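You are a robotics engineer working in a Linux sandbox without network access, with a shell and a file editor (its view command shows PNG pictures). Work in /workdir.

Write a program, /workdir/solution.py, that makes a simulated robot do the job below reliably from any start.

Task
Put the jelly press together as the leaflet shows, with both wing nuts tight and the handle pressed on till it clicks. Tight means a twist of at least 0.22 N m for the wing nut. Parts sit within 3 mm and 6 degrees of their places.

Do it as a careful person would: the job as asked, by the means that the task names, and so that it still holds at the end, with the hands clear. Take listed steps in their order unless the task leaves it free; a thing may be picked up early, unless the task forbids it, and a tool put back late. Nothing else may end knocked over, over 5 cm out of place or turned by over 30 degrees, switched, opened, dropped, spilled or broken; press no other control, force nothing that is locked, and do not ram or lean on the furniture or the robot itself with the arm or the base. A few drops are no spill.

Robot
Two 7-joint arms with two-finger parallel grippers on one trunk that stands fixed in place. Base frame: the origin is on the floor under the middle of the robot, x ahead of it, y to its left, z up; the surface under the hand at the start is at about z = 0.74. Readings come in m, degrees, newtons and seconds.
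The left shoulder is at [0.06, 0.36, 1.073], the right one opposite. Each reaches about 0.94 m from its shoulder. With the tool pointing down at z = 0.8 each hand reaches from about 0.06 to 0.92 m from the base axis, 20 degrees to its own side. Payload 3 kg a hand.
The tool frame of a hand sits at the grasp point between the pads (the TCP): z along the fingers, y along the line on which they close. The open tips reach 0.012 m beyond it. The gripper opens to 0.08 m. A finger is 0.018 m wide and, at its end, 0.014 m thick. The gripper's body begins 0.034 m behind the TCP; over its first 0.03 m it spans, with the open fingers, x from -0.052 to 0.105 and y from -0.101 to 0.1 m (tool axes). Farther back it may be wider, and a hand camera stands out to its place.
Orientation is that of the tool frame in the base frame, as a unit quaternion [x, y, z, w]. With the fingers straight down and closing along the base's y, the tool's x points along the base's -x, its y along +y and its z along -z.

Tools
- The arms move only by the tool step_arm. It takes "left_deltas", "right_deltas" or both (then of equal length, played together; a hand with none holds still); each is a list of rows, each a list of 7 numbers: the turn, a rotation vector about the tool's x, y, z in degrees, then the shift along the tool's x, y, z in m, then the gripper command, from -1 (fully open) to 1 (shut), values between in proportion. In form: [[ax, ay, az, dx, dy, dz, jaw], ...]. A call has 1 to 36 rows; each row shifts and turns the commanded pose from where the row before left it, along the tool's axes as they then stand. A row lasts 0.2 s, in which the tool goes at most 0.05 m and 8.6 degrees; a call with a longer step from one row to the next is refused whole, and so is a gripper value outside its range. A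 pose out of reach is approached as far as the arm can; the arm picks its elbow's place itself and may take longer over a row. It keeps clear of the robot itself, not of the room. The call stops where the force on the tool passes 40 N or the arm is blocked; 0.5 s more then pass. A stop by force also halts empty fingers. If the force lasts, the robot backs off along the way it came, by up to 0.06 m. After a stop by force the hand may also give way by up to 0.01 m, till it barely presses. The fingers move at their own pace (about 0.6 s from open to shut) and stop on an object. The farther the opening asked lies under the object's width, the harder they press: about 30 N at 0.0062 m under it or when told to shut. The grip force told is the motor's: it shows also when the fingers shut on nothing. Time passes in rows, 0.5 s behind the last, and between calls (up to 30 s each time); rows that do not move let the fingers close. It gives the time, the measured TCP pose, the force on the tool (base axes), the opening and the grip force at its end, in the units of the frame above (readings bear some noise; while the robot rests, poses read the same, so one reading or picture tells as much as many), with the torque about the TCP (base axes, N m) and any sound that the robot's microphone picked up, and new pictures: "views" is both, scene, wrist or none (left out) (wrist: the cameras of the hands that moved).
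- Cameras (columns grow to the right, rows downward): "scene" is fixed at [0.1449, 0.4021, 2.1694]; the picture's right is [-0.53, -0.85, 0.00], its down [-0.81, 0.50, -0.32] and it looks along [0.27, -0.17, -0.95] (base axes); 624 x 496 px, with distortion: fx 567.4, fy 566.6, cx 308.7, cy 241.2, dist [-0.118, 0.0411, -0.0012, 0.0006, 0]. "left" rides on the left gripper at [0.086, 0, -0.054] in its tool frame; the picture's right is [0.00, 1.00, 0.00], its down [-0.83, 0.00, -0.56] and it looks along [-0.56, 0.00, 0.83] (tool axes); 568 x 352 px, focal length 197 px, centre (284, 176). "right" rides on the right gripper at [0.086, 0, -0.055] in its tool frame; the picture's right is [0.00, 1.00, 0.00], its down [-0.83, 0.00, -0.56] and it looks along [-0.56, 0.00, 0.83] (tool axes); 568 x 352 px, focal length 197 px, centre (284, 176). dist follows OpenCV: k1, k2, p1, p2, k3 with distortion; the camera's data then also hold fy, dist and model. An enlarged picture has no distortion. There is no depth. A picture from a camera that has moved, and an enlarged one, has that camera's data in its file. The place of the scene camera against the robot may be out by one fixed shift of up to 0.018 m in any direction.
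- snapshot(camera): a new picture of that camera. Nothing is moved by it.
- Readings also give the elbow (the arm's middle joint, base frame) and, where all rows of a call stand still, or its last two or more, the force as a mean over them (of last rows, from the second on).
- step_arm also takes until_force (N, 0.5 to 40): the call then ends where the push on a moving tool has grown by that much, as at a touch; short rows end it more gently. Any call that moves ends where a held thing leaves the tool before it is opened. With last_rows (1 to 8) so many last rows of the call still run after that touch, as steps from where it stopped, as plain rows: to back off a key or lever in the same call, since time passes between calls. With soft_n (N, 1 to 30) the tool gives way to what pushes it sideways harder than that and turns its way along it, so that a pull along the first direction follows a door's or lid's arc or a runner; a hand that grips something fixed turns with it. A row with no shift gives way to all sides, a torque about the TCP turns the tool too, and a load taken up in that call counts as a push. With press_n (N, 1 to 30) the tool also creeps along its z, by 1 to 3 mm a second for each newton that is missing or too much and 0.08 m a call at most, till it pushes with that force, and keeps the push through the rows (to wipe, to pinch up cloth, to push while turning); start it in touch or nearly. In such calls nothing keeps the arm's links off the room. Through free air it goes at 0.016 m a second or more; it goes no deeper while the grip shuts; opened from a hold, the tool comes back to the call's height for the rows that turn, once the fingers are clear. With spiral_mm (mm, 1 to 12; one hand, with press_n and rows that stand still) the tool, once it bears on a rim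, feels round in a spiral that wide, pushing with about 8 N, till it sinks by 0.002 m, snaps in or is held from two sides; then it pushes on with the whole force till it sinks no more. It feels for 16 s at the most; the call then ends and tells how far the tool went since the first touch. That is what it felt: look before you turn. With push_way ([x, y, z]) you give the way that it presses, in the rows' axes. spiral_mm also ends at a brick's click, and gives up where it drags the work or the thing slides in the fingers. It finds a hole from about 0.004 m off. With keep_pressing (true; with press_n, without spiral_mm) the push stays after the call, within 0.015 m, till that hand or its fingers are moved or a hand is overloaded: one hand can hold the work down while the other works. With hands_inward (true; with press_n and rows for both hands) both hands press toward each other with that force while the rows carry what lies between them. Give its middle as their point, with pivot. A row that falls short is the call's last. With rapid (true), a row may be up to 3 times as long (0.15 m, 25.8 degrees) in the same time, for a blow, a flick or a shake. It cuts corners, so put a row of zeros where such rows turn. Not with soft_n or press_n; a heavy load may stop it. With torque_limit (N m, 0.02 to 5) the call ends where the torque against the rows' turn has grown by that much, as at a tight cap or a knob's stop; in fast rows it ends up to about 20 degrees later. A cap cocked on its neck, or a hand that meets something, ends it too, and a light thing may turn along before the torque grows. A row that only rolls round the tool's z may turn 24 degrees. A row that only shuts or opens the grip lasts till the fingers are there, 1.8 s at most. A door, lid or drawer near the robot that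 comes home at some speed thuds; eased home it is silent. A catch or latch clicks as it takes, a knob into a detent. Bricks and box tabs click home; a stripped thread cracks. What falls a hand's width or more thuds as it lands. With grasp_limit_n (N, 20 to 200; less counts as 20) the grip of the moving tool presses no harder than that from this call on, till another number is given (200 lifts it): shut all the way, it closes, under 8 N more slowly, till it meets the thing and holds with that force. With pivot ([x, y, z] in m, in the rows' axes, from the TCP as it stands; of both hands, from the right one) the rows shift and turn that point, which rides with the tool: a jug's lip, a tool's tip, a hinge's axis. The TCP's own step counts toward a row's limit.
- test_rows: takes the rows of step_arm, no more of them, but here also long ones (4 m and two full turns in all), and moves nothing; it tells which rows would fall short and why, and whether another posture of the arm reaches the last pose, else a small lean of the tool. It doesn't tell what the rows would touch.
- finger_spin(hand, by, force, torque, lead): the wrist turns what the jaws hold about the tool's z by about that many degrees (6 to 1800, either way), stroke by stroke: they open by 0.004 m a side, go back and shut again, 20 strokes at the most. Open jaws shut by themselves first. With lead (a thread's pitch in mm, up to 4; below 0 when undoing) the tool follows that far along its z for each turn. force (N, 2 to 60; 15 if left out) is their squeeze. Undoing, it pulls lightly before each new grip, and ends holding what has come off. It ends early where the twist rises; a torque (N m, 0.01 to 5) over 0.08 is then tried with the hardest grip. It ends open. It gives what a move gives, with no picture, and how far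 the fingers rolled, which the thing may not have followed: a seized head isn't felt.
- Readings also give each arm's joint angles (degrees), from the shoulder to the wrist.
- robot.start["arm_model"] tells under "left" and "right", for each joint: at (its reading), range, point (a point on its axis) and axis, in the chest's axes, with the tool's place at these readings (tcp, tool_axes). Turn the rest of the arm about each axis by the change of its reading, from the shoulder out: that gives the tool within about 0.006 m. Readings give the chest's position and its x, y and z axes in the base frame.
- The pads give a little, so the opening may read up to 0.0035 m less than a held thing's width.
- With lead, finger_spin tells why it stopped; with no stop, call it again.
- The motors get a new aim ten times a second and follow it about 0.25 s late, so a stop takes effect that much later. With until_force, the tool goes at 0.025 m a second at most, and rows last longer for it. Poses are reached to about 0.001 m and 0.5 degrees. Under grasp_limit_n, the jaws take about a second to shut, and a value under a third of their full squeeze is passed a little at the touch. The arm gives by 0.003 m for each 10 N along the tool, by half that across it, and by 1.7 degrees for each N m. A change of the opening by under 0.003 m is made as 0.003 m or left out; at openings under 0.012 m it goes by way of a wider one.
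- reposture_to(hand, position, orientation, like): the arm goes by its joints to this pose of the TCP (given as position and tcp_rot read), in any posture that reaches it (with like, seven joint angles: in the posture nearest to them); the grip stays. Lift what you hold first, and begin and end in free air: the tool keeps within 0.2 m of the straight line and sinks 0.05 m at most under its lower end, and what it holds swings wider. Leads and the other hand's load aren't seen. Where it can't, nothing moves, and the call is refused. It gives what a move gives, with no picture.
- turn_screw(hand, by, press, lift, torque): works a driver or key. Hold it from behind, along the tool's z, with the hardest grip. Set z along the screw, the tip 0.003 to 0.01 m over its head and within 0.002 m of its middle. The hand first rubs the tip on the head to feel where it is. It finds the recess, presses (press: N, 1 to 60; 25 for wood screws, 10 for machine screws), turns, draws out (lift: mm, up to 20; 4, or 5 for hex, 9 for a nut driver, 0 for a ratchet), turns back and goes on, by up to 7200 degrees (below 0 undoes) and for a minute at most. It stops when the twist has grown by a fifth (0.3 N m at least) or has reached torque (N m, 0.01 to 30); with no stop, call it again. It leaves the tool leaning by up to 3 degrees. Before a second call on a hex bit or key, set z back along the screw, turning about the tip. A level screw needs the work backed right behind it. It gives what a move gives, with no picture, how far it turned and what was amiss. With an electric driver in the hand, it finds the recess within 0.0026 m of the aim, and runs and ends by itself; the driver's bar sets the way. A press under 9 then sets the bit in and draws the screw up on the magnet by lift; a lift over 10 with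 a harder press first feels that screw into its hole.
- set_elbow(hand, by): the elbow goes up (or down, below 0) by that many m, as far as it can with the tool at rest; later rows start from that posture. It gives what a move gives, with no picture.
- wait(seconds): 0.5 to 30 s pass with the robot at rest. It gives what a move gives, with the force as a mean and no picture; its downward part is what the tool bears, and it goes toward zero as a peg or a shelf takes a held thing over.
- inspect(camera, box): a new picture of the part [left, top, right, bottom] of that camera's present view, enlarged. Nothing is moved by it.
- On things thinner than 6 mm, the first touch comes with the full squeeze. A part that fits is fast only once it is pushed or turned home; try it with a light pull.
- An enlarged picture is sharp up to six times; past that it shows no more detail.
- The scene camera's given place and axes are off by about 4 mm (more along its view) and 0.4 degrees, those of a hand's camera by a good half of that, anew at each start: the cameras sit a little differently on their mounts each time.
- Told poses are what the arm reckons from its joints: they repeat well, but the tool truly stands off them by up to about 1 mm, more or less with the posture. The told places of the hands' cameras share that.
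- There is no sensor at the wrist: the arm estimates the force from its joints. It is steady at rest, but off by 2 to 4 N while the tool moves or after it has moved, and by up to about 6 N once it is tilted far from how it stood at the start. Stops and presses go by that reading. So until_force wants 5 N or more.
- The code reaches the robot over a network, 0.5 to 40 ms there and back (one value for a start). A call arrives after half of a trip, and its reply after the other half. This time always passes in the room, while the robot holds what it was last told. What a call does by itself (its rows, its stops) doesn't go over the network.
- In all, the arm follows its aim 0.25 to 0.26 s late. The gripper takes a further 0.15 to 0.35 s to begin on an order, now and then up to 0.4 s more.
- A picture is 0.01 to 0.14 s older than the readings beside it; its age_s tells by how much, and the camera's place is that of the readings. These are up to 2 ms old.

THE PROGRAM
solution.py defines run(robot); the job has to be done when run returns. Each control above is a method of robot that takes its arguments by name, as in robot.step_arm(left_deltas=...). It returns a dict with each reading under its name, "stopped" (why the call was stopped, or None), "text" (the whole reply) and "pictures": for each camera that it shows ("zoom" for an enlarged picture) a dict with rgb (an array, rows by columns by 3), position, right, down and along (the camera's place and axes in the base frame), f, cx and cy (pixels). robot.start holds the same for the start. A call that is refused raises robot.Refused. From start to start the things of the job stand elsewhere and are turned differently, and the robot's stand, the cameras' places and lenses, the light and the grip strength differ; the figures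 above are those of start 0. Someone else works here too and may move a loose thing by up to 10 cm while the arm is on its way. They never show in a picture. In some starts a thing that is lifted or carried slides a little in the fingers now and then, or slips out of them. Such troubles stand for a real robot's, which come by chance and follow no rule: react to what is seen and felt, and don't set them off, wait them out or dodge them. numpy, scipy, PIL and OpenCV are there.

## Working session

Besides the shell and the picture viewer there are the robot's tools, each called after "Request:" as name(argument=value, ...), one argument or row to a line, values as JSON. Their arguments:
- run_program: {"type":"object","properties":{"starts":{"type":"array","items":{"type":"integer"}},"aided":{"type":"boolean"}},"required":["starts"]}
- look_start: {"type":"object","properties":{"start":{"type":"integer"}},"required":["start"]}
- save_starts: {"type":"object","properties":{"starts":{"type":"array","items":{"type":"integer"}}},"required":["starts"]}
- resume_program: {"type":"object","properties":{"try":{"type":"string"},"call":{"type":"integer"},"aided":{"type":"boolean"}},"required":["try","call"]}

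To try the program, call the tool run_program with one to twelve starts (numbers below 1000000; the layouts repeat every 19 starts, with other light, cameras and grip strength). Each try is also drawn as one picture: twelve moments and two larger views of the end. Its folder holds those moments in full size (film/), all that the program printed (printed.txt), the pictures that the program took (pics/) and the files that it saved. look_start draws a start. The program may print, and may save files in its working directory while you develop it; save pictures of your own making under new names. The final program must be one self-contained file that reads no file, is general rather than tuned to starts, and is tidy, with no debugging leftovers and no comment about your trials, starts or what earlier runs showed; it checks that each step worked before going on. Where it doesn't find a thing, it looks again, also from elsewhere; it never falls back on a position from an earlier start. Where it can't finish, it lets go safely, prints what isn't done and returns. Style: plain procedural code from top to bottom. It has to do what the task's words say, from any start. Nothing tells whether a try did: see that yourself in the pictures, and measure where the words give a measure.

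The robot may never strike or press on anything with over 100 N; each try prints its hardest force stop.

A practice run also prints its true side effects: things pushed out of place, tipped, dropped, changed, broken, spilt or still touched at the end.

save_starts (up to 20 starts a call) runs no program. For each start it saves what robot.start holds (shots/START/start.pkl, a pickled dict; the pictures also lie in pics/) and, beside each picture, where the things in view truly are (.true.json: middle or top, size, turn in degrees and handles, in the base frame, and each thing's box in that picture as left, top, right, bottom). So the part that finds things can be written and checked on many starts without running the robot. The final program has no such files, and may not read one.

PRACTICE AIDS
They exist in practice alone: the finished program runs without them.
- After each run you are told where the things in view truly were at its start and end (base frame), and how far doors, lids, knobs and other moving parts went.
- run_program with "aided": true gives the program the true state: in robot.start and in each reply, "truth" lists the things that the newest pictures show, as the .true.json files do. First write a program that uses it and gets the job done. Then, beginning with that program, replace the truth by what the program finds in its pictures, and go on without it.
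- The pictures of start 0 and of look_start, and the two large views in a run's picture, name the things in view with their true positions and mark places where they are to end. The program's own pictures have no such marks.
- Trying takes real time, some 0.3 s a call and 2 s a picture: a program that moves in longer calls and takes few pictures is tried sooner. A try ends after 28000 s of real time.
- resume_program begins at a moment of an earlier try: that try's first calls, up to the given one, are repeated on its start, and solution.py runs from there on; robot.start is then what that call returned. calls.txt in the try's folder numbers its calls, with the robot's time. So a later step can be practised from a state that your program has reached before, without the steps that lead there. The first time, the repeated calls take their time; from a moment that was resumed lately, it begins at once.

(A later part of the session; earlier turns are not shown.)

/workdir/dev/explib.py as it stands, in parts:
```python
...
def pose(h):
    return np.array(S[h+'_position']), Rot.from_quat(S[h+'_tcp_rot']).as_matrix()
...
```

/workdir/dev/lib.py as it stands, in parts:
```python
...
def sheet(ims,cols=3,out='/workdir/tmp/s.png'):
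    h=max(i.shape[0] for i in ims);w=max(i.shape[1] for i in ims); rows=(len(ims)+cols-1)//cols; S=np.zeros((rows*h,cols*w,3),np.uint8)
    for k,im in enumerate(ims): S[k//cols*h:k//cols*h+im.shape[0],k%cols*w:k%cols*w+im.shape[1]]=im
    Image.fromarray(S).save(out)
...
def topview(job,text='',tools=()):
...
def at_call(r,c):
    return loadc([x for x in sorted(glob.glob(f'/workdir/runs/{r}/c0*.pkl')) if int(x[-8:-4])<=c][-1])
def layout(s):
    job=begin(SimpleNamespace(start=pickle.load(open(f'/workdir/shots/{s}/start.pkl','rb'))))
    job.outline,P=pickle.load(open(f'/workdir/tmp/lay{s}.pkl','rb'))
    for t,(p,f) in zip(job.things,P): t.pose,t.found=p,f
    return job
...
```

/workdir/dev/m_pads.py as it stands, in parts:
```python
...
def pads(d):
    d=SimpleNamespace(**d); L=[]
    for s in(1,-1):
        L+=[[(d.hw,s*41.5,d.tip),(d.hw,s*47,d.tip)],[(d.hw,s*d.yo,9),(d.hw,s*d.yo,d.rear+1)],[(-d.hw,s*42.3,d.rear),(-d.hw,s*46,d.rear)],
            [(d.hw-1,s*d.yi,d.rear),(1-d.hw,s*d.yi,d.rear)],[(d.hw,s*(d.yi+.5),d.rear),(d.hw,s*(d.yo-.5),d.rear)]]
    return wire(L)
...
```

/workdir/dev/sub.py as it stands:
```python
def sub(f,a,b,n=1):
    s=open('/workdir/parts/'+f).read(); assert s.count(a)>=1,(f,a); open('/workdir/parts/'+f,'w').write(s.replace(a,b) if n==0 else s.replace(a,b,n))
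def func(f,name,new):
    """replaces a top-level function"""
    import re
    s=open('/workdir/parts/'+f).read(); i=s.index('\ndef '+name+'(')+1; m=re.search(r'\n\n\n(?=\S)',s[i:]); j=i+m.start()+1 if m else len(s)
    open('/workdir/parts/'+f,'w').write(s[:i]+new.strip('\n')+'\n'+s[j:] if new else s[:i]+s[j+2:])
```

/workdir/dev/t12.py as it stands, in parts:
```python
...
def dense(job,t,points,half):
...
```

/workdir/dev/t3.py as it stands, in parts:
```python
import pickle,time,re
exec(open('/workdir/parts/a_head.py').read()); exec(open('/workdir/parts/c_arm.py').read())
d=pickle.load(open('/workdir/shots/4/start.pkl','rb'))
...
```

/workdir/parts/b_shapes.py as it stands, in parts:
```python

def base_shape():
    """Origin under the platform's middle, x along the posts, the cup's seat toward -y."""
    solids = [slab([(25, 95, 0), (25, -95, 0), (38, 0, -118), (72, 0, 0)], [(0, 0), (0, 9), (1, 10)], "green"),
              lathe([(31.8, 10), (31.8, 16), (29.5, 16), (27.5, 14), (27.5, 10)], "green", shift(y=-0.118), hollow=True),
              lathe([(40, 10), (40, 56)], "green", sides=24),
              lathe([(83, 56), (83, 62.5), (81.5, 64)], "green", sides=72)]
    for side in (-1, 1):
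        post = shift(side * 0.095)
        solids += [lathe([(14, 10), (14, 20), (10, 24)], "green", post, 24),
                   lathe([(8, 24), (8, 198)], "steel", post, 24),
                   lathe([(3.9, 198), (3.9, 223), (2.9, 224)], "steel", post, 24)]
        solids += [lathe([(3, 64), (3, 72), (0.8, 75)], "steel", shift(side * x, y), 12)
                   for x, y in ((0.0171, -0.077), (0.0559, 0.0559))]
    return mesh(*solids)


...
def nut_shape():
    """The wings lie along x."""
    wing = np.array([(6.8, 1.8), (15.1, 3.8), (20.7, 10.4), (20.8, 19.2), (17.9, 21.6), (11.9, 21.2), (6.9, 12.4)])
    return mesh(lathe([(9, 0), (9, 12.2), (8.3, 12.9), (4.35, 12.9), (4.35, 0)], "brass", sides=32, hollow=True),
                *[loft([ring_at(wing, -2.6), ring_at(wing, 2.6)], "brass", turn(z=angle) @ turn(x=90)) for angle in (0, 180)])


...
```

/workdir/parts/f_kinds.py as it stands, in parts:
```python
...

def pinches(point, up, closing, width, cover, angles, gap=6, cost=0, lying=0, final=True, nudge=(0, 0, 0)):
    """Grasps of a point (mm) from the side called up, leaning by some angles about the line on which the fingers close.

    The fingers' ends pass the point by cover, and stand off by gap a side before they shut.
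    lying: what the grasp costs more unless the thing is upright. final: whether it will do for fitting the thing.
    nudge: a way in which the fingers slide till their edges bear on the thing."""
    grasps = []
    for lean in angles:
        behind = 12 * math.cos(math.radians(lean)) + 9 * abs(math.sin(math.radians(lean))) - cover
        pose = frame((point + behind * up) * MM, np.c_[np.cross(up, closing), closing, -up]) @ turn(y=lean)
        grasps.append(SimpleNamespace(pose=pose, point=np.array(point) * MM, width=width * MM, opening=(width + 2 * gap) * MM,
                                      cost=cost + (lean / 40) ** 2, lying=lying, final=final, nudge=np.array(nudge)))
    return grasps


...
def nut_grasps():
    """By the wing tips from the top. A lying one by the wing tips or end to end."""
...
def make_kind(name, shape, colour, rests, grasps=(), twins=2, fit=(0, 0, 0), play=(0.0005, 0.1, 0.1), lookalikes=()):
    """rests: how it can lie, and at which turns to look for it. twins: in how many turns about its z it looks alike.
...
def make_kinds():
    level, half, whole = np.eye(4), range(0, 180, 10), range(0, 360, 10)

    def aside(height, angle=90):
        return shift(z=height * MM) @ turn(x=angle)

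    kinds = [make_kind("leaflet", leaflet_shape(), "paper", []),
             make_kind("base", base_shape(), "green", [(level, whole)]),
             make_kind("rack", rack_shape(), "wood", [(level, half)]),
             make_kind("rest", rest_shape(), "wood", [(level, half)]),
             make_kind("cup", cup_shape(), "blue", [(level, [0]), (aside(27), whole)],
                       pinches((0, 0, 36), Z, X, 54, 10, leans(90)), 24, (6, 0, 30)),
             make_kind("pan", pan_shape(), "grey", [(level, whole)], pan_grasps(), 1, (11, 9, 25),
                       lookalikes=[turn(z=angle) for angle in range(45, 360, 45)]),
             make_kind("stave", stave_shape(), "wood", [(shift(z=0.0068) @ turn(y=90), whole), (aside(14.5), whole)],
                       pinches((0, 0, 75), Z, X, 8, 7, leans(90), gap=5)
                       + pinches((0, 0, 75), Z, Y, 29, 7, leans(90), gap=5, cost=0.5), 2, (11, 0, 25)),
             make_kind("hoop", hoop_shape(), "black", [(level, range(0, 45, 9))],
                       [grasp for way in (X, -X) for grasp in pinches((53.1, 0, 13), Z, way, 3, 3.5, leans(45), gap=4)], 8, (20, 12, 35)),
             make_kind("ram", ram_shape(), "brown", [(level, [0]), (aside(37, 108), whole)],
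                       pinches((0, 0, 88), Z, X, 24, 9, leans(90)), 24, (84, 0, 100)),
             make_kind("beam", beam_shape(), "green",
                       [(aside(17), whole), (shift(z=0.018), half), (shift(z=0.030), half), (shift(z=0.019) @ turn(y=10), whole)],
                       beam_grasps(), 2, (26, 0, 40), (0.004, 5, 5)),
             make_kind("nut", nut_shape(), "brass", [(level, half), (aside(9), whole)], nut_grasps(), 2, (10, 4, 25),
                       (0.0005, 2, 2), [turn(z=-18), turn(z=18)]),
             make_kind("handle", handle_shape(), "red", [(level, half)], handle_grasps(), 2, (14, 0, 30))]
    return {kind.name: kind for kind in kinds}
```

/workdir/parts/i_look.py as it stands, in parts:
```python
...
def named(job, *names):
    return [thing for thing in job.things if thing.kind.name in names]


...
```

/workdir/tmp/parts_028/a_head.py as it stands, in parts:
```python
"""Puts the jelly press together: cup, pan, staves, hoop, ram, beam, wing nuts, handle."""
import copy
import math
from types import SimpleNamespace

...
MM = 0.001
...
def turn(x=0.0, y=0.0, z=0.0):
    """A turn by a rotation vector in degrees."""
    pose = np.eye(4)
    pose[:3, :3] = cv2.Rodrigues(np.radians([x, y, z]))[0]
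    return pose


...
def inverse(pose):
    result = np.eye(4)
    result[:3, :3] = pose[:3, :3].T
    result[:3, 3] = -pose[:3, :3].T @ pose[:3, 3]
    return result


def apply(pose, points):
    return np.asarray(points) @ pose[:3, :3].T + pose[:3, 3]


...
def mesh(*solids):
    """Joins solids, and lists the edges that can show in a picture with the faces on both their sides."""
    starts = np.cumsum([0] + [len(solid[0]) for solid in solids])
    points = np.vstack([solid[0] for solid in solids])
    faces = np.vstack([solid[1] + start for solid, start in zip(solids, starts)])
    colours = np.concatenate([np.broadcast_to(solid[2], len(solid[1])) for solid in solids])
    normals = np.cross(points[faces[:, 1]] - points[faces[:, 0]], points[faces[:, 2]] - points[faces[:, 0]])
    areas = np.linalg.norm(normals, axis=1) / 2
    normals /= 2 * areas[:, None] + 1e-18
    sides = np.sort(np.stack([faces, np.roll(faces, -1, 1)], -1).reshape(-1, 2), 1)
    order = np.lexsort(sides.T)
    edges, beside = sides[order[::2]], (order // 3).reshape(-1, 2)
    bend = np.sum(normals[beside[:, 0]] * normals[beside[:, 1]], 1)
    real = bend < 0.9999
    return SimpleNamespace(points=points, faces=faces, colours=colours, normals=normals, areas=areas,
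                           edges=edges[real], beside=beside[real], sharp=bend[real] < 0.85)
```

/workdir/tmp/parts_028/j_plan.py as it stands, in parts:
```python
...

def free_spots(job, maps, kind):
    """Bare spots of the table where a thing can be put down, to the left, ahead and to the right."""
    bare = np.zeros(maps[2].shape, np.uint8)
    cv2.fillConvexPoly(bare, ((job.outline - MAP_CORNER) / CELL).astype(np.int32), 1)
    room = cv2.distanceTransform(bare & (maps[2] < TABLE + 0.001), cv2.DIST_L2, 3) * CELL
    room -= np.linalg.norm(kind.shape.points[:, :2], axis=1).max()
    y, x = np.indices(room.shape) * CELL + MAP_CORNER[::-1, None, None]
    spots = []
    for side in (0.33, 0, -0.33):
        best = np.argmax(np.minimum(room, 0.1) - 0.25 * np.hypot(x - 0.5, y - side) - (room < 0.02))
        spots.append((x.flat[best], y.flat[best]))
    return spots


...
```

```bash
cd /workdir; cat dev/t12.py; cat dev/t14.py; cat dev/show2.py; ls runs | tail -12; ls tmp/lay*.pkl; ls dev
```

```text
from lib import *
def dense(job,t,points,half):
    maps=height_maps(job,t); print(t.kind.name,fmt(t.pose)); t0=time.time()
    G=[];T=[]
    for pi,point in enumerate(points):
     for yaw in range(-180,180,10):
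      for lean in range(-60,61,10):
       for rl in (0,-10,10):
        R=turn(z=yaw)@turn(x=rl)@DOWN@turn(y=lean)
        for off in (0,-1,1):
            op=0.08 if off else 2*half+0.012
            P=shift(*point)@R@shift(y=off*(0.04-half-0.005)); P[2,3]+=TABLE+0.002-apply(P,finger_points(op))[:,2].min() if t.kind.name=='nut' else 0
            G.append((pi,yaw,lean,rl,off,op)); T.append(P)
    T=np.array(T); G=np.array(G); b=headroom(maps[4],carried(T,BODY)); ok=b>0.003; T,G,b=T[ok],G[ok],b[ok]
    f=np.array([headroom(maps[2],carried(P[None],finger_points(g[5])))[0] for P,g in zip(T,G)]); ok=f>0.001; T,G,b=T[ok],G[ok],b[ok]
    for arm in job.arms:
        q,ok=solve(arm,T); ar=arm_room(maps,arm,q); ok&=ar>0
        print(' ',arm.side,ok.sum(),'of',len(T),'best room',ar[solve(arm,T)[1]].max(initial=-1).round(3))
        for k in np.nonzero(ok)[0][np.argsort(-np.minimum(b,ar)[ok])][:6]: print('    ',G[k],f'b{b[k]*1e3:.0f} a{ar[k]*1e3:.0f}',q[k].round(0))
job=at_call('028_start3',479); t=named(job,'nut')[1]; dense(job,t,[apply(t.pose,[0,0,.012])],.018)
job=layout(17); build_up(job,13); t=max(named(job,'nut'),key=lambda t:t.pose[0,3]); dense(job,t,[[*t.pose[:2,3],.749]],.018)
job=layout(6); build_up(job,15); t=named(job,'handle')[0]; dense(job,t,apply(t.pose,[[.05,0,.02],[-.05,0,.02]]),.012)
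# replays the close looks of some runs
from lib import *
import re
ims=[]
for r in sys.argv[2:]:
  for d in sorted(glob.glob(f'/workdir/runs/{r}')):
    outline=pickle.load(open(sorted(glob.glob(d+'/c0*.pkl'))[0],'rb'))['outline']
    for l in open(d+'/log.txt'):
        w=l.split()
        if w[1]=='look_at' and re.match(sys.argv[1],w[2]):
            v,job=loadp(f'{d}/p{int(w[0]):04d}.pkl')
            thing=min([t for t in named(job,w[2]) if t.pose is not None],key=lambda t:np.linalg.norm(t.pose[:2,3]-v.tool[:2,3]))
            host=thing.host or thing; members=group(job,host); shape,cover=joined(members),cover_of(job,members); t0=time.time()
            m=best_match([v],shape,host.kind,[host.pose],cover); out=f"{d[-11:]} {w[0]} {w[2]} {m.score:.2f} {m.support:.2f} {fmt(m.pose)}"
            if m.support<SHARP: m=search([v],shape,host.kind,cover,outline,[m.pose]); out+=f" -> {m.score:.2f} {m.support:.2f} {fmt(m.pose)}"
            print(out,f"x{math.degrees(math.asin(m.pose[2,0])):.0f} {time.time()-t0:.1f}s")
            if m.support<0.7: ims.append(draw(v,[(shape,m.pose)],1,cover))
if ims: sheet(ims[:12])
import sys,glob,pickle,cv2,numpy as np
from PIL import Image
# show2.py cols scale run:item ...
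cols=int(sys.argv[1]); sc=float(sys.argv[2]); ims=[]
for a in sys.argv[3:]:
    if ':' in a: run,a=a.split(':'); r=glob.glob('/workdir/runs/'+run)[0]
    if a[0]=='p' or (a.isdigit() and not glob.glob(f'{r}/s{int(a):04d}_*')):
        im=cv2.resize(pickle.load(open(f'{r}/p{int(a.lstrip("p")):04d}.pkl','rb'))['rgb'],None,fx=1.5,fy=1.5,interpolation=cv2.INTER_CUBIC); cv2.putText(im,'p'+a.lstrip('p'),(3,14),0,0.5,(255,255,0)); new=[im]
    elif a.isdigit(): new=[np.array(Image.open(glob.glob(f'{r}/s{int(a):04d}_*')[0]))]
    else: new=[np.array(Image.open(f).convert('RGB')) for f in sorted(glob.glob(f'{r}/{a}'))]
    for im in new: cv2.putText(im,r.split('/')[-1],(3,30),0,0.5,(255,255,0))
    ims+=new
ims=[cv2.resize(i,None,fx=sc,fy=sc,interpolation=cv2.INTER_AREA) for i in ims]
h=max(i.shape[0] for i in ims);w=max(i.shape[1] for i in ims); rows=(len(ims)+cols-1)//cols; S=np.zeros((rows*h,cols*w,3),np.uint8)
for k,im in enumerate(ims): S[k//cols*h:k//cols*h+im.shape[0],k%cols*w:k%cols*w+im.shape[1]]=im
Image.fromarray(S).save('/workdir/tmp/s.png')
020_start16
021_start16
022_start16
023_start16
024_start16
025_start16
026_start16
027_start16
028_start1
028_start3
028_start5
028_start7
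tmp/lay0.pkl
tmp/lay12.pkl
tmp/lay14.pkl
tmp/lay16.pkl
tmp/lay17.pkl
tmp/lay2.pkl
tmp/lay4.pkl
tmp/lay6.pkl
tmp/lay9.pkl
colours.py
colours2.py
devpart.py
explib.py
fitlib.py
lib.py
m_base.py
m_left.py
m_misc.py
m_pads.py
m_pads2.py
m_pads3.py
m_right.py
mkquick.py
mkresume.py
quick.py
resume.py
sheet.py
show.py
show2.py
slides.py
sub.py
t1.py
t10.py
t11.py
t12.py
t13.py
t14.py
t15.py
t2.py
t3.py
t4.py
t5.py
t6.py
t7.py
t8.py
t9.py
x_go.py
x_nut.py
x_nut2.py
x_nut3.py
x_nut4.py
x_nut5.py
x_nut6.py
x_pan.py
x_survey.py
```

```bash
cd /workdir; cat > dev/t15.py <<'E'
exec(open('/workdir/dev/lib.py').read())
ims=[]
for s in (0,2,4,6,9,12,14,16,17):
    job=layout(s); ims.append(topview(job,f'layout {s}'))
for r in ('028_start1','028_start3','028_start5','028_start7'):
    job=at_call(r,40); ims.append(topview(job,r))
sheet([cv2.resize(i,None,fx=.66,fy=.66,interpolation=cv2.INTER_AREA) for i in ims],4)
E
python dev/t15.py
```

```text
(no output)
```

View /workdir/tmp/s.png

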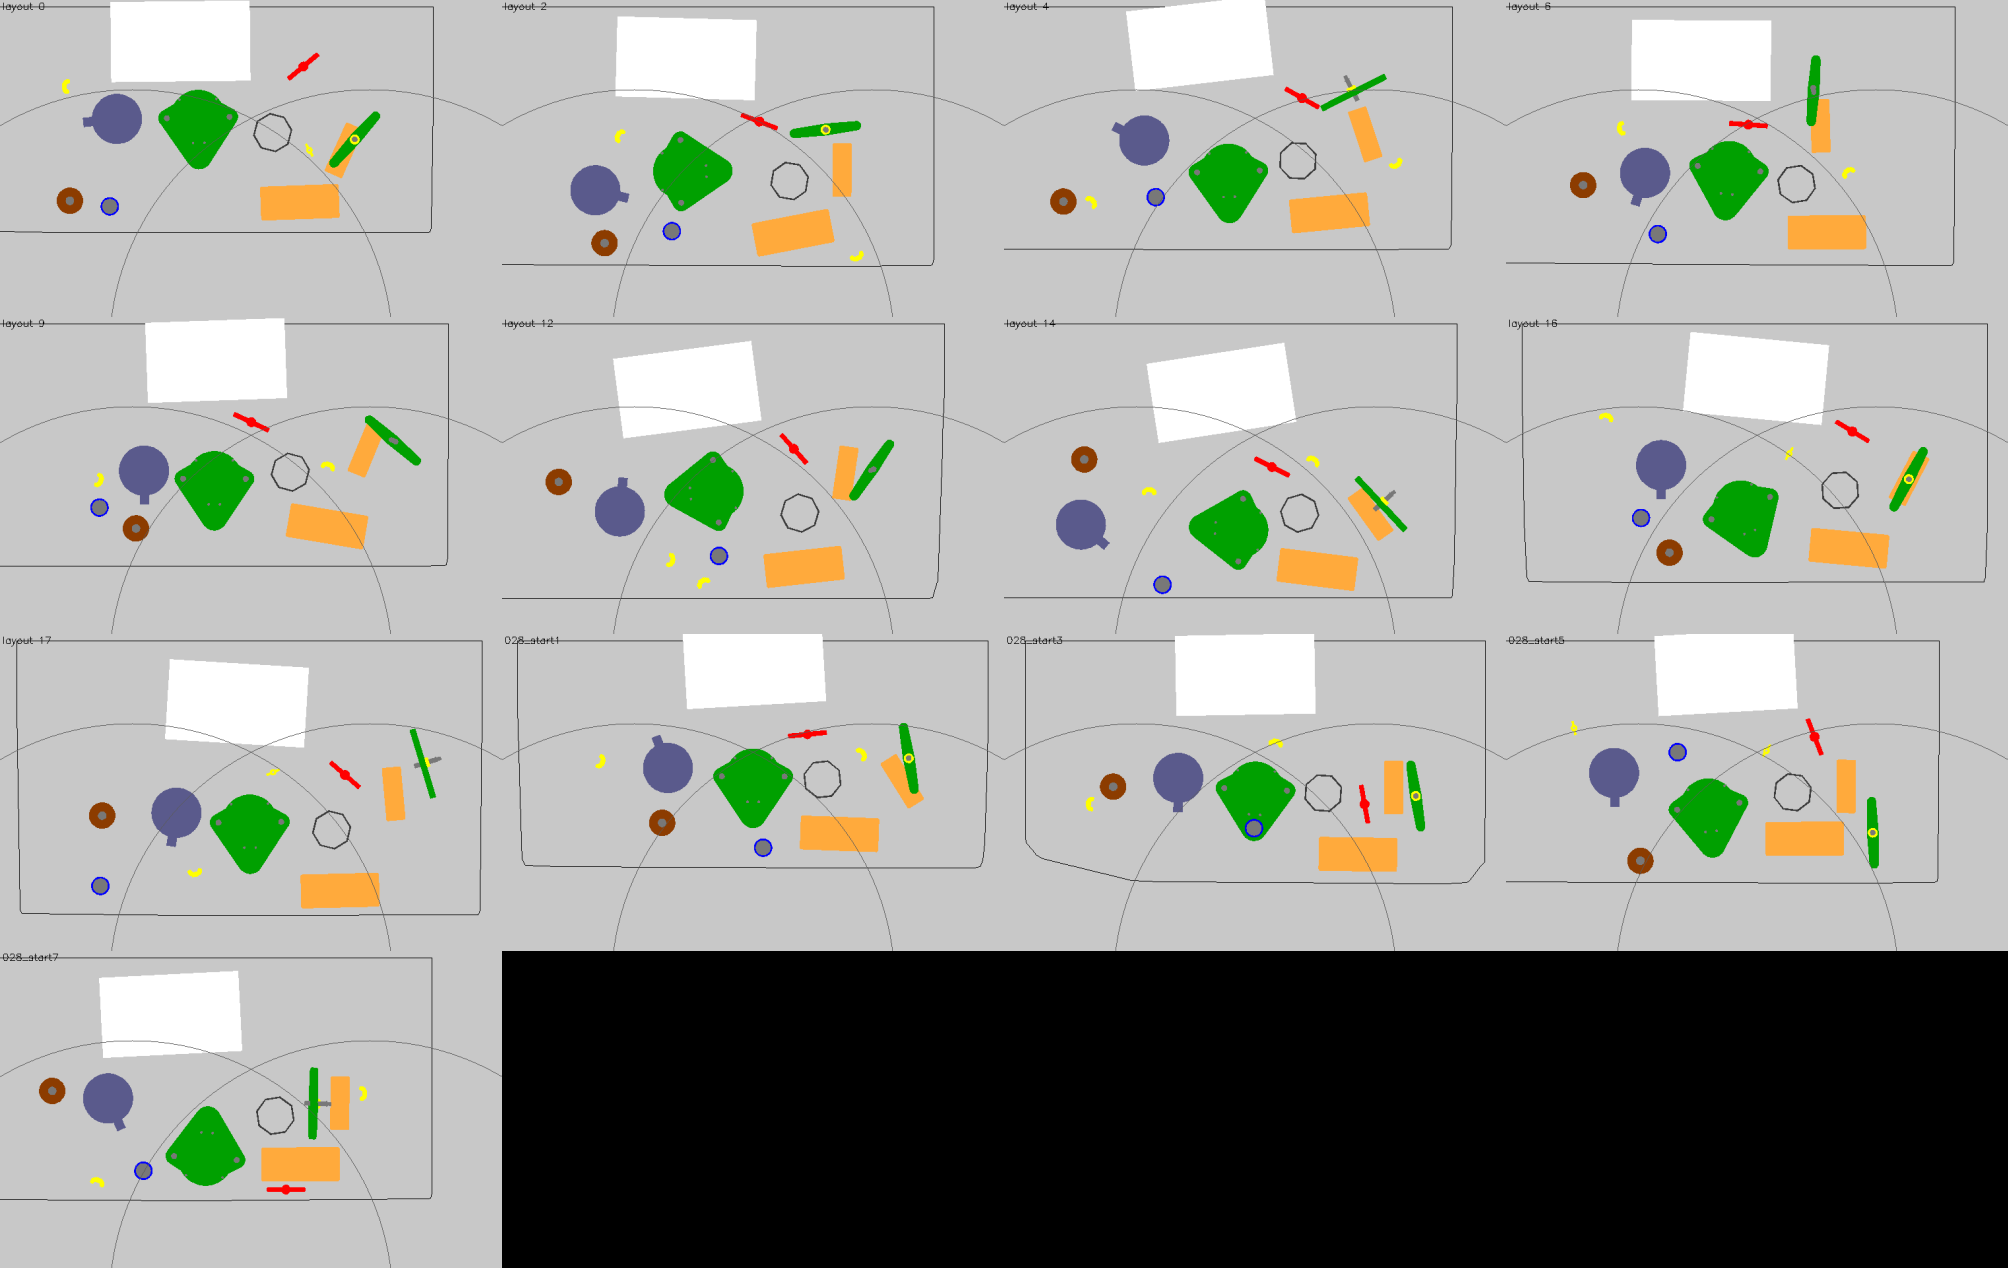

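```bash
cd /workdir/dev; cat >> t12.py <<'E'
print('---- bare')
job=at_call('028_start3',10); t=max(named(job,'nut'),key=lambda t:t.pose[0,3]); dense(job,t,[apply(t.pose,[0,0,.012])],.018)
job=layout(17); t=max(named(job,'nut'),key=lambda t:t.pose[0,3]); dense(job,t,[[*t.pose[:2,3],.749]],.018)
job=layout(6); t=named(job,'handle')[0]; dense(job,t,apply(t.pose,[[.05,0,.02],[-.05,0,.02]]),.012)
E
ls ../runs/028_start3/c0* | head -3; sed -i "s/at_call('028_start3',10)/at_call('028_start3',30)/" t12.py; time python t12.py
```

```text
../runs/028_start3/c0018.pkl
../runs/028_start3/c0040.pkl
../runs/028_start3/c0065.pkl
nut [0.8020 -0.0649 0.7490 h-100 t90]
  left 0 of 357 best room -1.0
  right 17 of 357 best room 0.117
     [  0.   -60.    30.    10.    -1.     0.08] b24 a24 [15. 67.  2. 60. 36. 58. 52.]
     [  0.   -50.    30.    10.    -1.     0.08] b24 a31 [15. 73.  1. 48. 33. 68. 47.]
     [  0.   -80.    40.    10.    -1.     0.08] b20 a36 [15. 63.  3. 71. 54. 47. 54.]
     [  0.   -70.    40.    10.    -1.     0.08] b20 a117 [14. 66.  2. 63. 48. 57. 51.]
     [  0.   -60.    40.    10.    -1.     0.08] b20 a117 [13. 73.  1. 50. 43. 68. 49.]
     [ 0.0e+00 -6.0e+01  3.0e+01  1.0e+01  0.0e+00  4.8e-02] b21 a16 [15. 73.  1. 49. 35. 61. 55.]
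nut [0.7021 -0.0666 0.7400 h113 t0]
  left 2 of 380 best room 0.016
     [  0.    30.    30.   -10.     1.     0.08] b26 a16 [26. 72.  1. 49. 31. 72. 41.]
     [  0.    20.    20.   -10.     1.     0.08] b24 a3 [28. 68.  1. 54. 23. 65. 35.]
  right 102 of 380 best room 0.102
     [  0.   -10.    20.     0.    -1.     0.08] b41 a48 [21. 62.  0. 65. 10. 70. 26.]
     [ 0.    0.   20.    0.   -1.    0.08] b41 a43 [21. 64.  0. 61.  7. 73. 18.]
     [ 0.   10.   20.    0.   -1.    0.08] b41 a37 [22. 66.  0. 57.  4. 76. 10.]
     [  0.   -20.    20.    10.    -1.     0.08] b32 a59 [19. 56.  1. 78. 23. 58. 23.]
     [ 0.    0.   20.   10.   -1.    0.08] b32 a47 [19. 61.  0. 67. 16. 69. 10.]
     [ 0.    0.   20.   10.    1.    0.08] b32 a53 [22. 64.  1. 62. 17. 71. 12.]
handle [0.7432 0.0268 0.7399 h86 t0]
  left 0 of 271 best room -0.049
  right 20 of 271 best room 0.103
     [ 1.0e+00 -1.2e+02  4.0e+01  0.0e+00  1.0e+00  8.0e-02] b22 a38 [ -16.   76.   46.   85.  -45.   10. -206.]
     [ 1.0e+00 -1.1e+02  4.0e+01  0.0e+00  1.0e+00  8.0e-02] b22 a83 [18. 60.  7. 79. 61. 27. 78.]
     [ 1.e+00 -9.e+01  4.e+01  0.e+00 -1.e+00  8.e-02] b22 a83 [19. 56.  4. 83. 58. 41. 65.]
     [  1.   -80.    30.     0.    -1.     0.08] b18 a14 [21. 57.  2. 79. 41. 45. 72.]
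     [  1.   -80.    40.     0.    -1.     0.08] b13 a83 [18. 59.  3. 78. 52. 50. 62.]
     [ 1.0e+00 -1.0e+02  4.0e+01  0.0e+00  0.0e+00  3.6e-02] b11 a83 [19. 58.  5. 81. 60. 34. 71.]
---- bare
nut [0.8020 -0.0649 0.7490 h-100 t90]
  left 0 of 448 best room -1.0
  right 30 of 448 best room 0.117
     [  0.   -50.    30.    10.    -1.     0.08] b26 a39 [15. 73.  1. 48. 33. 68. 47.]
     [  0.   -60.    30.    10.    -1.     0.08] b26 a24 [15. 67.  2. 60. 36. 58. 52.]
     [  0.   -60.    40.    10.    -1.     0.08] b20 a117 [13. 73.  1. 50. 43. 68. 49.]
     [  0.   -70.    40.    10.    -1.     0.08] b20 a117 [14. 66.  2. 63. 48. 57. 51.]
     [ 0.0e+00  1.4e+02 -2.0e+01 -1.0e+01  1.0e+00  8.0e-02] b25 a18 [  17.   71.    1.   51.   24.   64. -137.]
     [  0.   -40.    20.    10.    -1.     0.08] b30 a18 [17. 71.  1. 51. 24. 64. 43.]
nut [0.7021 -0.0666 0.7400 h113 t0]
  left 20 of 483 best room 0.093
     [ 0.   30.   20.    0.    1.    0.08] b32 a42 [29. 75.  1. 43. 17. 73. 52.]
     [  0.    30.    20.   -10.    -1.     0.08] b32 a44 [29. 75.  1. 43. 24. 66. 47.]
     [ 0.0e+00  1.5e+02  2.0e+01 -1.0e+01 -1.0e+00  8.0e-02] b32 a38 [  36.   57.   -4.   82.  -21.   22. -160.]
     [  0.    10.    20.   -10.     1.     0.08] b30 a48 [28. 75.  1. 42. 20. 74. 29.]
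     [  0.     30.     20.    -10.      0.      0.048] b29 a57 [29. 69.  1. 54. 24. 61. 44.]
     [  0.     20.     20.    -10.      0.      0.048] b29 a46 [29. 74.  1. 44. 22. 69. 38.]
  right 205 of 483 best room 0.105
     [ 0.    10.    10.     0.     0.     0.048] b45 a56 [24. 58.  0. 73.  3. 58. 12.]
     [ 0.    20.    10.     0.     0.     0.048] b45 a54 [24. 59.  0. 73.  1. 59.  4.]
     [ 0.   20.   10.    0.    1.    0.08] b45 a70 [26. 59.  0. 72.  1. 59.  5.]
     [ 0.   10.   20.    0.   -1.    0.08] b41 a47 [22. 66.  0. 57.  4. 76. 10.]
     [ 0.    10.    20.     0.     0.     0.048] b41 a47 [23. 68.  0. 55.  5. 77. 12.]
     [ 0.   20.   20.    0.    1.    0.08] b41 a52 [25. 69.  0. 53.  2. 79.  5.]
handle [0.7432 0.0268 0.7399 h86 t0]
  left 40 of 380 best room 0.103
     [ 0.   20.   20.    0.    1.    0.08] b24 a56 [18. 70.  0. 50. 12. 76. 33.]
     [ 0.   10.   20.    0.    1.    0.08] b24 a43 [18. 75.  0. 40.  9. 82. 26.]
     [ 0.   30.   20.    0.    1.    0.08] b23 a65 [17. 66.  0. 58. 15. 70. 41.]
     [ 0.   20.   10.   10.    1.    0.08] b15 a102 [21. 67. -0. 55. -1. 72. 43.]
     [ 0.   10.   10.   10.    1.    0.08] b15 a102 [22. 68. -0. 54. -3. 72. 34.]
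     [  0.    10.    10.   -10.    -1.     0.08] b15 a99 [21. 65.  1. 61. 15. 58. 22.]
  right 22 of 380 best room 0.074
     [  1.   -30.    20.     0.    -1.     0.08] b39 a61 [21. 70.  1. 51. 16. 72. 45.]
     [  1.   -40.    20.     0.    -1.     0.08] b26 a44 [21. 66.  1. 59. 19. 66. 52.]
     [ 1.0e+00  1.4e+02 -2.0e+01  0.0e+00  1.0e+00  8.0e-02] b24 a44 [  21.   66.    1.   59.   19.   66. -128.]
     [ 1.0e+00  1.5e+02 -2.0e+01  0.0e+00  1.0e+00  8.0e-02] b24 a60 [  21.   70.    1.   51.   16.   72. -135.]
     [ 1.e+00 -9.e+01  4.e+01  0.e+00 -1.e+00  8.e-02] b22 a53 [19. 56.  4. 83. 58. 41. 65.]
     [ 1.e+00 -1.e+02  4.e+01  0.e+00 -1.e+00  8.e-02] b22 a53 [20. 55.  6. 86. 64. 32. 68.]
real	0m7.262s
user	0m6.601s
sys	0m0.839s
```

```bash
cd /workdir/dev; cat > /tmp/e1.py <<'E'
from sub import *
sub('f_kinds.py','''make_kind("nut", nut_shape(), "brass", [(level, half), (aside(9), whole)], nut_grasps(), 2, (10, 4, 25),
                       (0.0005, 2, 2), [turn(z=-18), turn(z=18)]),''','''make_kind("nut", nut_shape(), "brass", [(level, half), (aside(9), whole), (aside(14.3, 124), whole)],
                       nut_grasps(), 2, (10, 4, 25), (0.0005, 2, 2), [turn(z=-18), turn(z=18)]),''')
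sub('f_kinds.py','''        grasps.append(SimpleNamespace(pose=pose, point=np.array(point) * MM, width=width * MM, opening=(width + 2 * gap) * MM,
                                      cost=cost + (lean / 40) ** 2, lying=lying, final=final, nudge=np.array(nudge)))
''','''        grasps.append(make_grasp(pose, np.array(point) * MM, width * MM, (width + 2 * gap) * MM, cost + (lean / 40) ** 2, **traits))
''')
sub('f_kinds.py','''def pinches(point, up, closing, width, cover, angles, gap=6, cost=0, lying=0, final=True, nudge=(0, 0, 0)):
    """Grasps of a point (mm) from the side called up, leaning by some angles about the line on which the fingers close.

    The fingers' ends pass the point by cover, and stand off by gap a side before they shut.
    lying: what the grasp costs more unless the thing is upright. final: whether it will do for fitting the thing.
    nudge: a way in which the fingers slide till their edges bear on the thing."""
''','''def make_grasp(pose, point, width, opening, cost, lying=0, final=True, nudge=(0, 0, 0), give=0.005):
    """A pose of the tool in a thing's frame, with the point between the pads.

    lying: what it costs more unless the thing is upright. final: whether it will do for fitting the thing.
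    nudge: a way in which the fingers slide till their edges bear on the thing. give: by how much the width may fall short."""
    return SimpleNamespace(pose=pose, point=point, width=width, opening=opening, cost=cost, lying=lying, final=final,
                           nudge=np.array(nudge), give=give)


def pinches(point, up, closing, width, cover, angles, gap=6, cost=0, **traits):
    """Grasps of a point (mm) from the side called up, leaning by some angles about the line on which the fingers close.

    The fingers' ends pass the point by cover, and stand off by gap a side before they shut."""
''')
sub('a_head.py','import copy\n','import copy\nimport itertools\n')
sub('a_head.py','''def base_shape():''' if False else '''                           edges=edges[real], beside=beside[real], sharp=bend[real] < 0.85)
''','''                           edges=edges[real], beside=beside[real], sharp=bend[real] < 0.85)


def skin(shape, spacing):
    """Points scattered over the faces of a shape."""
    random, count = np.random.default_rng(0), int(shape.areas.sum() / spacing ** 2)
    faces = shape.faces[random.choice(len(shape.faces), count, p=shape.areas / shape.areas.sum())]
    return np.sum(random.dirichlet([1, 1, 1], (count, 1)).transpose(0, 2, 1) * shape.points[faces], 1)
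''')
sub('j_plan.py','''def free_spots(''','''def rough_grasp(points, tool, heights):
    """A tool pose centred on the points between its fingers and lifted clear of the room, their width, and how badly it holds."""
    for _ in range(2):
        seen = apply(inverse(tool), points)
        between = seen[(np.abs(seen[:, 0]) < 9) & (seen[:, 2] < 12)]
        deep = between[(np.abs(between[:, 0]) < 7) & (np.abs(between[:, 2] - 1) < 7)]
        if len(deep) < 20 or not np.ptp(between[:, 1]) - 0.0 < 68:
            return None
    return None


def free_spots(''') if False else None
E
python /tmp/e1.py; grep -n "np.ptp\|^import" ../parts/*.py | head; python -c "import numpy, scipy, cv2; print(numpy.__version__, scipy.__version__, cv2.__version__)"
```

```text
../parts/a_head.py:2:import copy
../parts/a_head.py:3:import math
../parts/a_head.py:6:import cv2
../parts/a_head.py:7:import numpy as np
2.3.5 1.16.1 4.12.0Traceback (most recent call last):
  File "/tmp/e1.py", line 1, in <module>
    from sub import *
ModuleNotFoundError: No module named 'sub'
```

```bash
cd /workdir; grep -h "gripped" runs/028*/log.txt | awk '{print $3,$4,$5}' | sort | uniq -c | awk '{a[$2" "$3]=a[$2" "$3]" "$4} END{for(k in a) print k":"a[k]}'; grep -n "slipped" runs/028*/log.txt; grep -B3 -A3 -E "^ *(6[0-9]|7[0-9]|8[0-9]) " runs/028_start1/trace.txt | cut -c1-200 | sed -n 1,5p; grep -n " w0\.[0-9]\| w-0" runs/028*/trace.txt | cut -c1-220 | head
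```

```text
hoop 3.00: 2.30 2.50
cup 54.00: 52.40 53.00 53.60
stave 29.00: 28.10 28.20 28.30
nut 41.60: 40.30 40.60 40.90 41.00
beam 9.00: 8.70 8.80 9.00
ram 24.00: 23.00 23.10 23.20
pan 26.40: 0.00 26.10 26.20 26.40
stave 8.00: 7.00 7.10 7.40 7.70
runs/028_start1/log.txt:147: 413 SETBACK the stave slipped out of the fingers
  57 t98 right 7 {'until_force': 8} [0.5693 0.0008 0.7903 h-30 t166] w52.4 g33.5 F(-1.3 1.8 3.1) T[-0.34, -0.31, 0.04] q[38, 37, -2, 112, -28, 28, -89] 
  58 t100 right 1  [0.5693 0.0008 0.7904 h-30 t166] w65.4 g0.0 F(-0.8 2.9 -0.1) T[-0.3, -0.32, 0.05] q[38, 37, -1, 112, -28, 28, -90] 
  59 t101 right 4  [0.5687 0.0008 0.8492 h-30 t166] w65.4 g0.0 F(-0.2 1.3 -1.0) T[-0.07, -0.19, -0.09] q[36, 29, 1, 114, -26, 33, -92] 
  61 t103 left 1  [0.3302 0.6197 1.1502 h-135 t180] w38.7 g0.1 F(-0.6 -0.2 0.1) T[0.07, 0.03, 0.19] q[-43, -33, -1, 139, -1, 74, 2] 
  62 t105 right 5  [0.5684 0.0013 0.9338 h-30 t166] w65.4 g0.1 F(-0.3 2.4 0.0) T[-0.19, -0.15, -0.1] q[34, 20, 4, 114, -22, 42, -96] 
runs/028_start1/trace.txt:105: 142 t235 left 1  [0.7889 0.2869 0.7566 h-160 t180] w0.0 g25.5 F(1.2 1.6 -0.1) T[-0.17, 0.06, 0.04] q[6, 58, 0, 76, 0, 46, 26] 
runs/028_start1/trace.txt:178: 239 t388 left 1  [0.7867 0.2871 0.7555 h-159 t180] w0.0 g25.3 F(0.7 0.6 -1.0) T[0.06, 0.2, 0.13] q[6, 58, 0, 77, 0, 46, 26] 
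runs/028_start1/trace.txt:313: 413 t654 right 8  [0.5422 -0.2928 0.9931 h-92 t180] w0.0 g23.5 F(0.1 3.0 -0.5) T[-0.2, -0.19, -0.09] q[6, -4, 2, 136, 0, 48, -80] stopped in row 8 (right hand): the held thing left the tool
runs/028_start1/trace.txt:314: 414 t656 right 4  [0.5419 -0.2930 1.0334 h-92 t180] w0.0 g23.4 F(-0.7 0.9 -1.5) T[0.15, -0.18, -0.05] q[6, -8, 2, 134, 0, 54, -80] 
runs/028_start1/trace.txt:316: 416 t660 right swing  [0.4750 -0.4938 1.0981 h-159 t180] w0.0 g23.6 F(-1.4 1.6 0.5) T[0.03, -0.28, 0.04] q[-18, -21, 0, 136, 0, 64, -40] 
runs/028_start1/trace.txt:317: 417 t662 right swing  [0.3302 -0.6193 1.1496 h135 t180] w0.0 g23.6 F(0.2 2.0 0.1) T[0.11, 0.06, -0.02] q[-43, -33, -1, 139, 0, 74, 2] 
```

```bash
cd /workdir; sed -n '/PLAN nut/,$p' runs/028_start7/log.txt | cut -c1-170 | head -120
```

```text
 358 PLAN nut 18.03 left 41.60 2.00 False [0.4184 0.4663 0.7569 h-22 t140]
 361 SETBACK the left arm has no free way
 373 PLAN nut 21.03 left 41.60 3.50 False [0.4184 0.4663 0.7569 h-22 t140]
 376 SETBACK the left arm has no free way
 388 PLAN nut 22.19 right 41.60 1.00 False [0.6891 -0.3356 0.7539 h91 t180]
 392 look_at nut 1.71 (2.4 -1.6 -3.8 -0.0 -3.1 -0.0)
 392   again 1.71 (2.4 -1.6 -3.8 -0.0 -3.1 -0.0)
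 395   between 0.81 (-0.4 -0.2 0.8 0.4 0.0 -0.1)
 396 gripped nut 41.60 40.90 (-1.1 0.4 0.1 -0.2 0.2 -0.1)
 400   load 0.91 (1.6 0.4 -0.5 -0.6 0.3 -0.1)
 403   above (-0.3 -0.3 -0.3 -0.1 0.1 0.0)
 404   down (-0.4 -0.1 1.2 -0.1 0.1 0.0) (-1.0 -0.8 0.2)
 406 PLAN nut 13.28 right 41.60 1.39 False [0.6540 -0.0490 0.7567 h-90 t155]
 411 look_at nut 1.05 (-5.5 -0.1 0.8 0.0 15.2 0.0)
 411   again 1.05 (-5.5 -0.2 0.7 0.0 15.3 0.0)
 411 PLAN nut 13.30 right 41.60 1.39 False [0.6524 -0.0492 0.7565 h-75 t155]
 416 look_at nut 1.04 (2.9 -1.1 -0.6 -0.0 -15.9 0.0)
 416   again 1.06 (2.9 -1.5 -1.1 -0.1 -15.7 0.0)
 416 PLAN nut 23.28 left 41.60 1.39 False [0.4184 0.4663 0.7566 h158 t155]
 423 look_at nut 1.70 (-0.8 -1.7 0.3 -0.0 -1.1 0.0)
 423   again 1.72 (-0.9 -2.7 -0.1 -0.0 -1.1 0.0)
 426   between 0.88 (-0.6 -1.1 0.1 0.5 -0.0 -0.0)
 427 gripped nut 41.60 40.90 (1.0 0.3 -0.9 0.0 0.1 -0.1)
 431   load 0.93 (-1.0 -0.2 -1.7 -0.9 0.5 -0.5)
 434   above (-0.1 -0.2 0.1 -0.2 -0.1 0.1)
 435   down (-0.3 -0.0 1.4 -0.4 -0.0 0.2) (0.3 -1.1 1.0)
 437 PLAN nut 13.86 right 41.60 1.39 False [0.4825 0.3710 0.7567 h-120 t155]
 444 look_at nut 1.03 (6.5 -0.1 3.0 0.0 -15.1 -0.0)
 444   again 1.02 (6.6 -0.2 2.9 0.0 -15.1 -0.0)
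 444 PLAN nut 23.18 left 41.60 1.39 False [0.4836 0.3676 0.7564 h-135 t155]
 451 look_at nut 1.27 (-4.1 -0.7 -0.6 0.0 15.6 -0.0)
 451   again 1.35 (-3.3 -1.5 -1.1 0.0 12.1 -0.0)
 454   between 0.57 (0.0 0.6 -0.8 -0.1 3.0 -3.1)
 455 gripped nut 41.60 40.30 (0.2 0.0 0.0 0.0 -0.1 -0.3)
 459   load 0.75 (-0.2 -0.9 -0.3 -7.0 0.8 -3.6)
 462   above (0.6 -0.3 0.4 0.3 -0.1 -0.1)
 463   down (1.0 -0.0 -2.9 -0.1 0.2 -0.2) (-0.4 1.3 0.8)
 465 PLAN nut 13.86 right 41.60 1.39 False [0.4825 0.3710 0.7567 h-120 t155]
 472 look_at nut 0.82 (-2.4 -0.5 10.9 0.0 17.8 -0.0)
 472   again 0.90 (-1.8 -0.7 9.9 0.0 14.4 -0.0)
 473   wide 1.29 [0.4808 0.3747 0.7490 h-10 t90]
 473 PLAN nut 23.24 left 41.60 1.39 False [0.4782 0.3600 0.7567 h-100 t155]
 480 look_at nut 1.34 (3.4 -1.3 -3.4 0.0 -9.1 -0.0)
 480   again 1.35 (3.4 -1.3 -3.3 0.0 -9.1 -0.0)
 483   between 0.44 (-0.2 1.5 -1.6 -0.6 0.0 -0.2)
 483 SETBACK the nut isn't between the fingers
 498 PLAN nut 32.46 left 16.00 4.14 False [0.4821 0.3699 0.7551 h-19 t165]
 504 look_at nut 0.82 (3.6 -0.0 0.1 0.0 -9.9 0.0)
 504   again 0.84 (4.6 1.1 0.2 -0.0 -10.4 0.0)
 505   wide 1.41 [0.4895 0.3759 0.7490 h-30 t90]
 508   between 0.21 (-0.1 0.3 0.5 0.4 0.6 0.3)
 508 SETBACK the nut isn't between the fingers
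 522 PLAN nut 15.40 right 41.60 1.39 False [0.4800 0.3596 0.7566 h-120 t155]
 527 look_at nut 0.84 (-4.9 -0.2 -1.4 0.0 13.0 -0.0)
 527   again 0.86 (-5.0 0.1 -1.0 0.0 13.1 -0.0)
 528   wide 1.18 [0.4801 0.3746 0.7491 h-7 t90]
```

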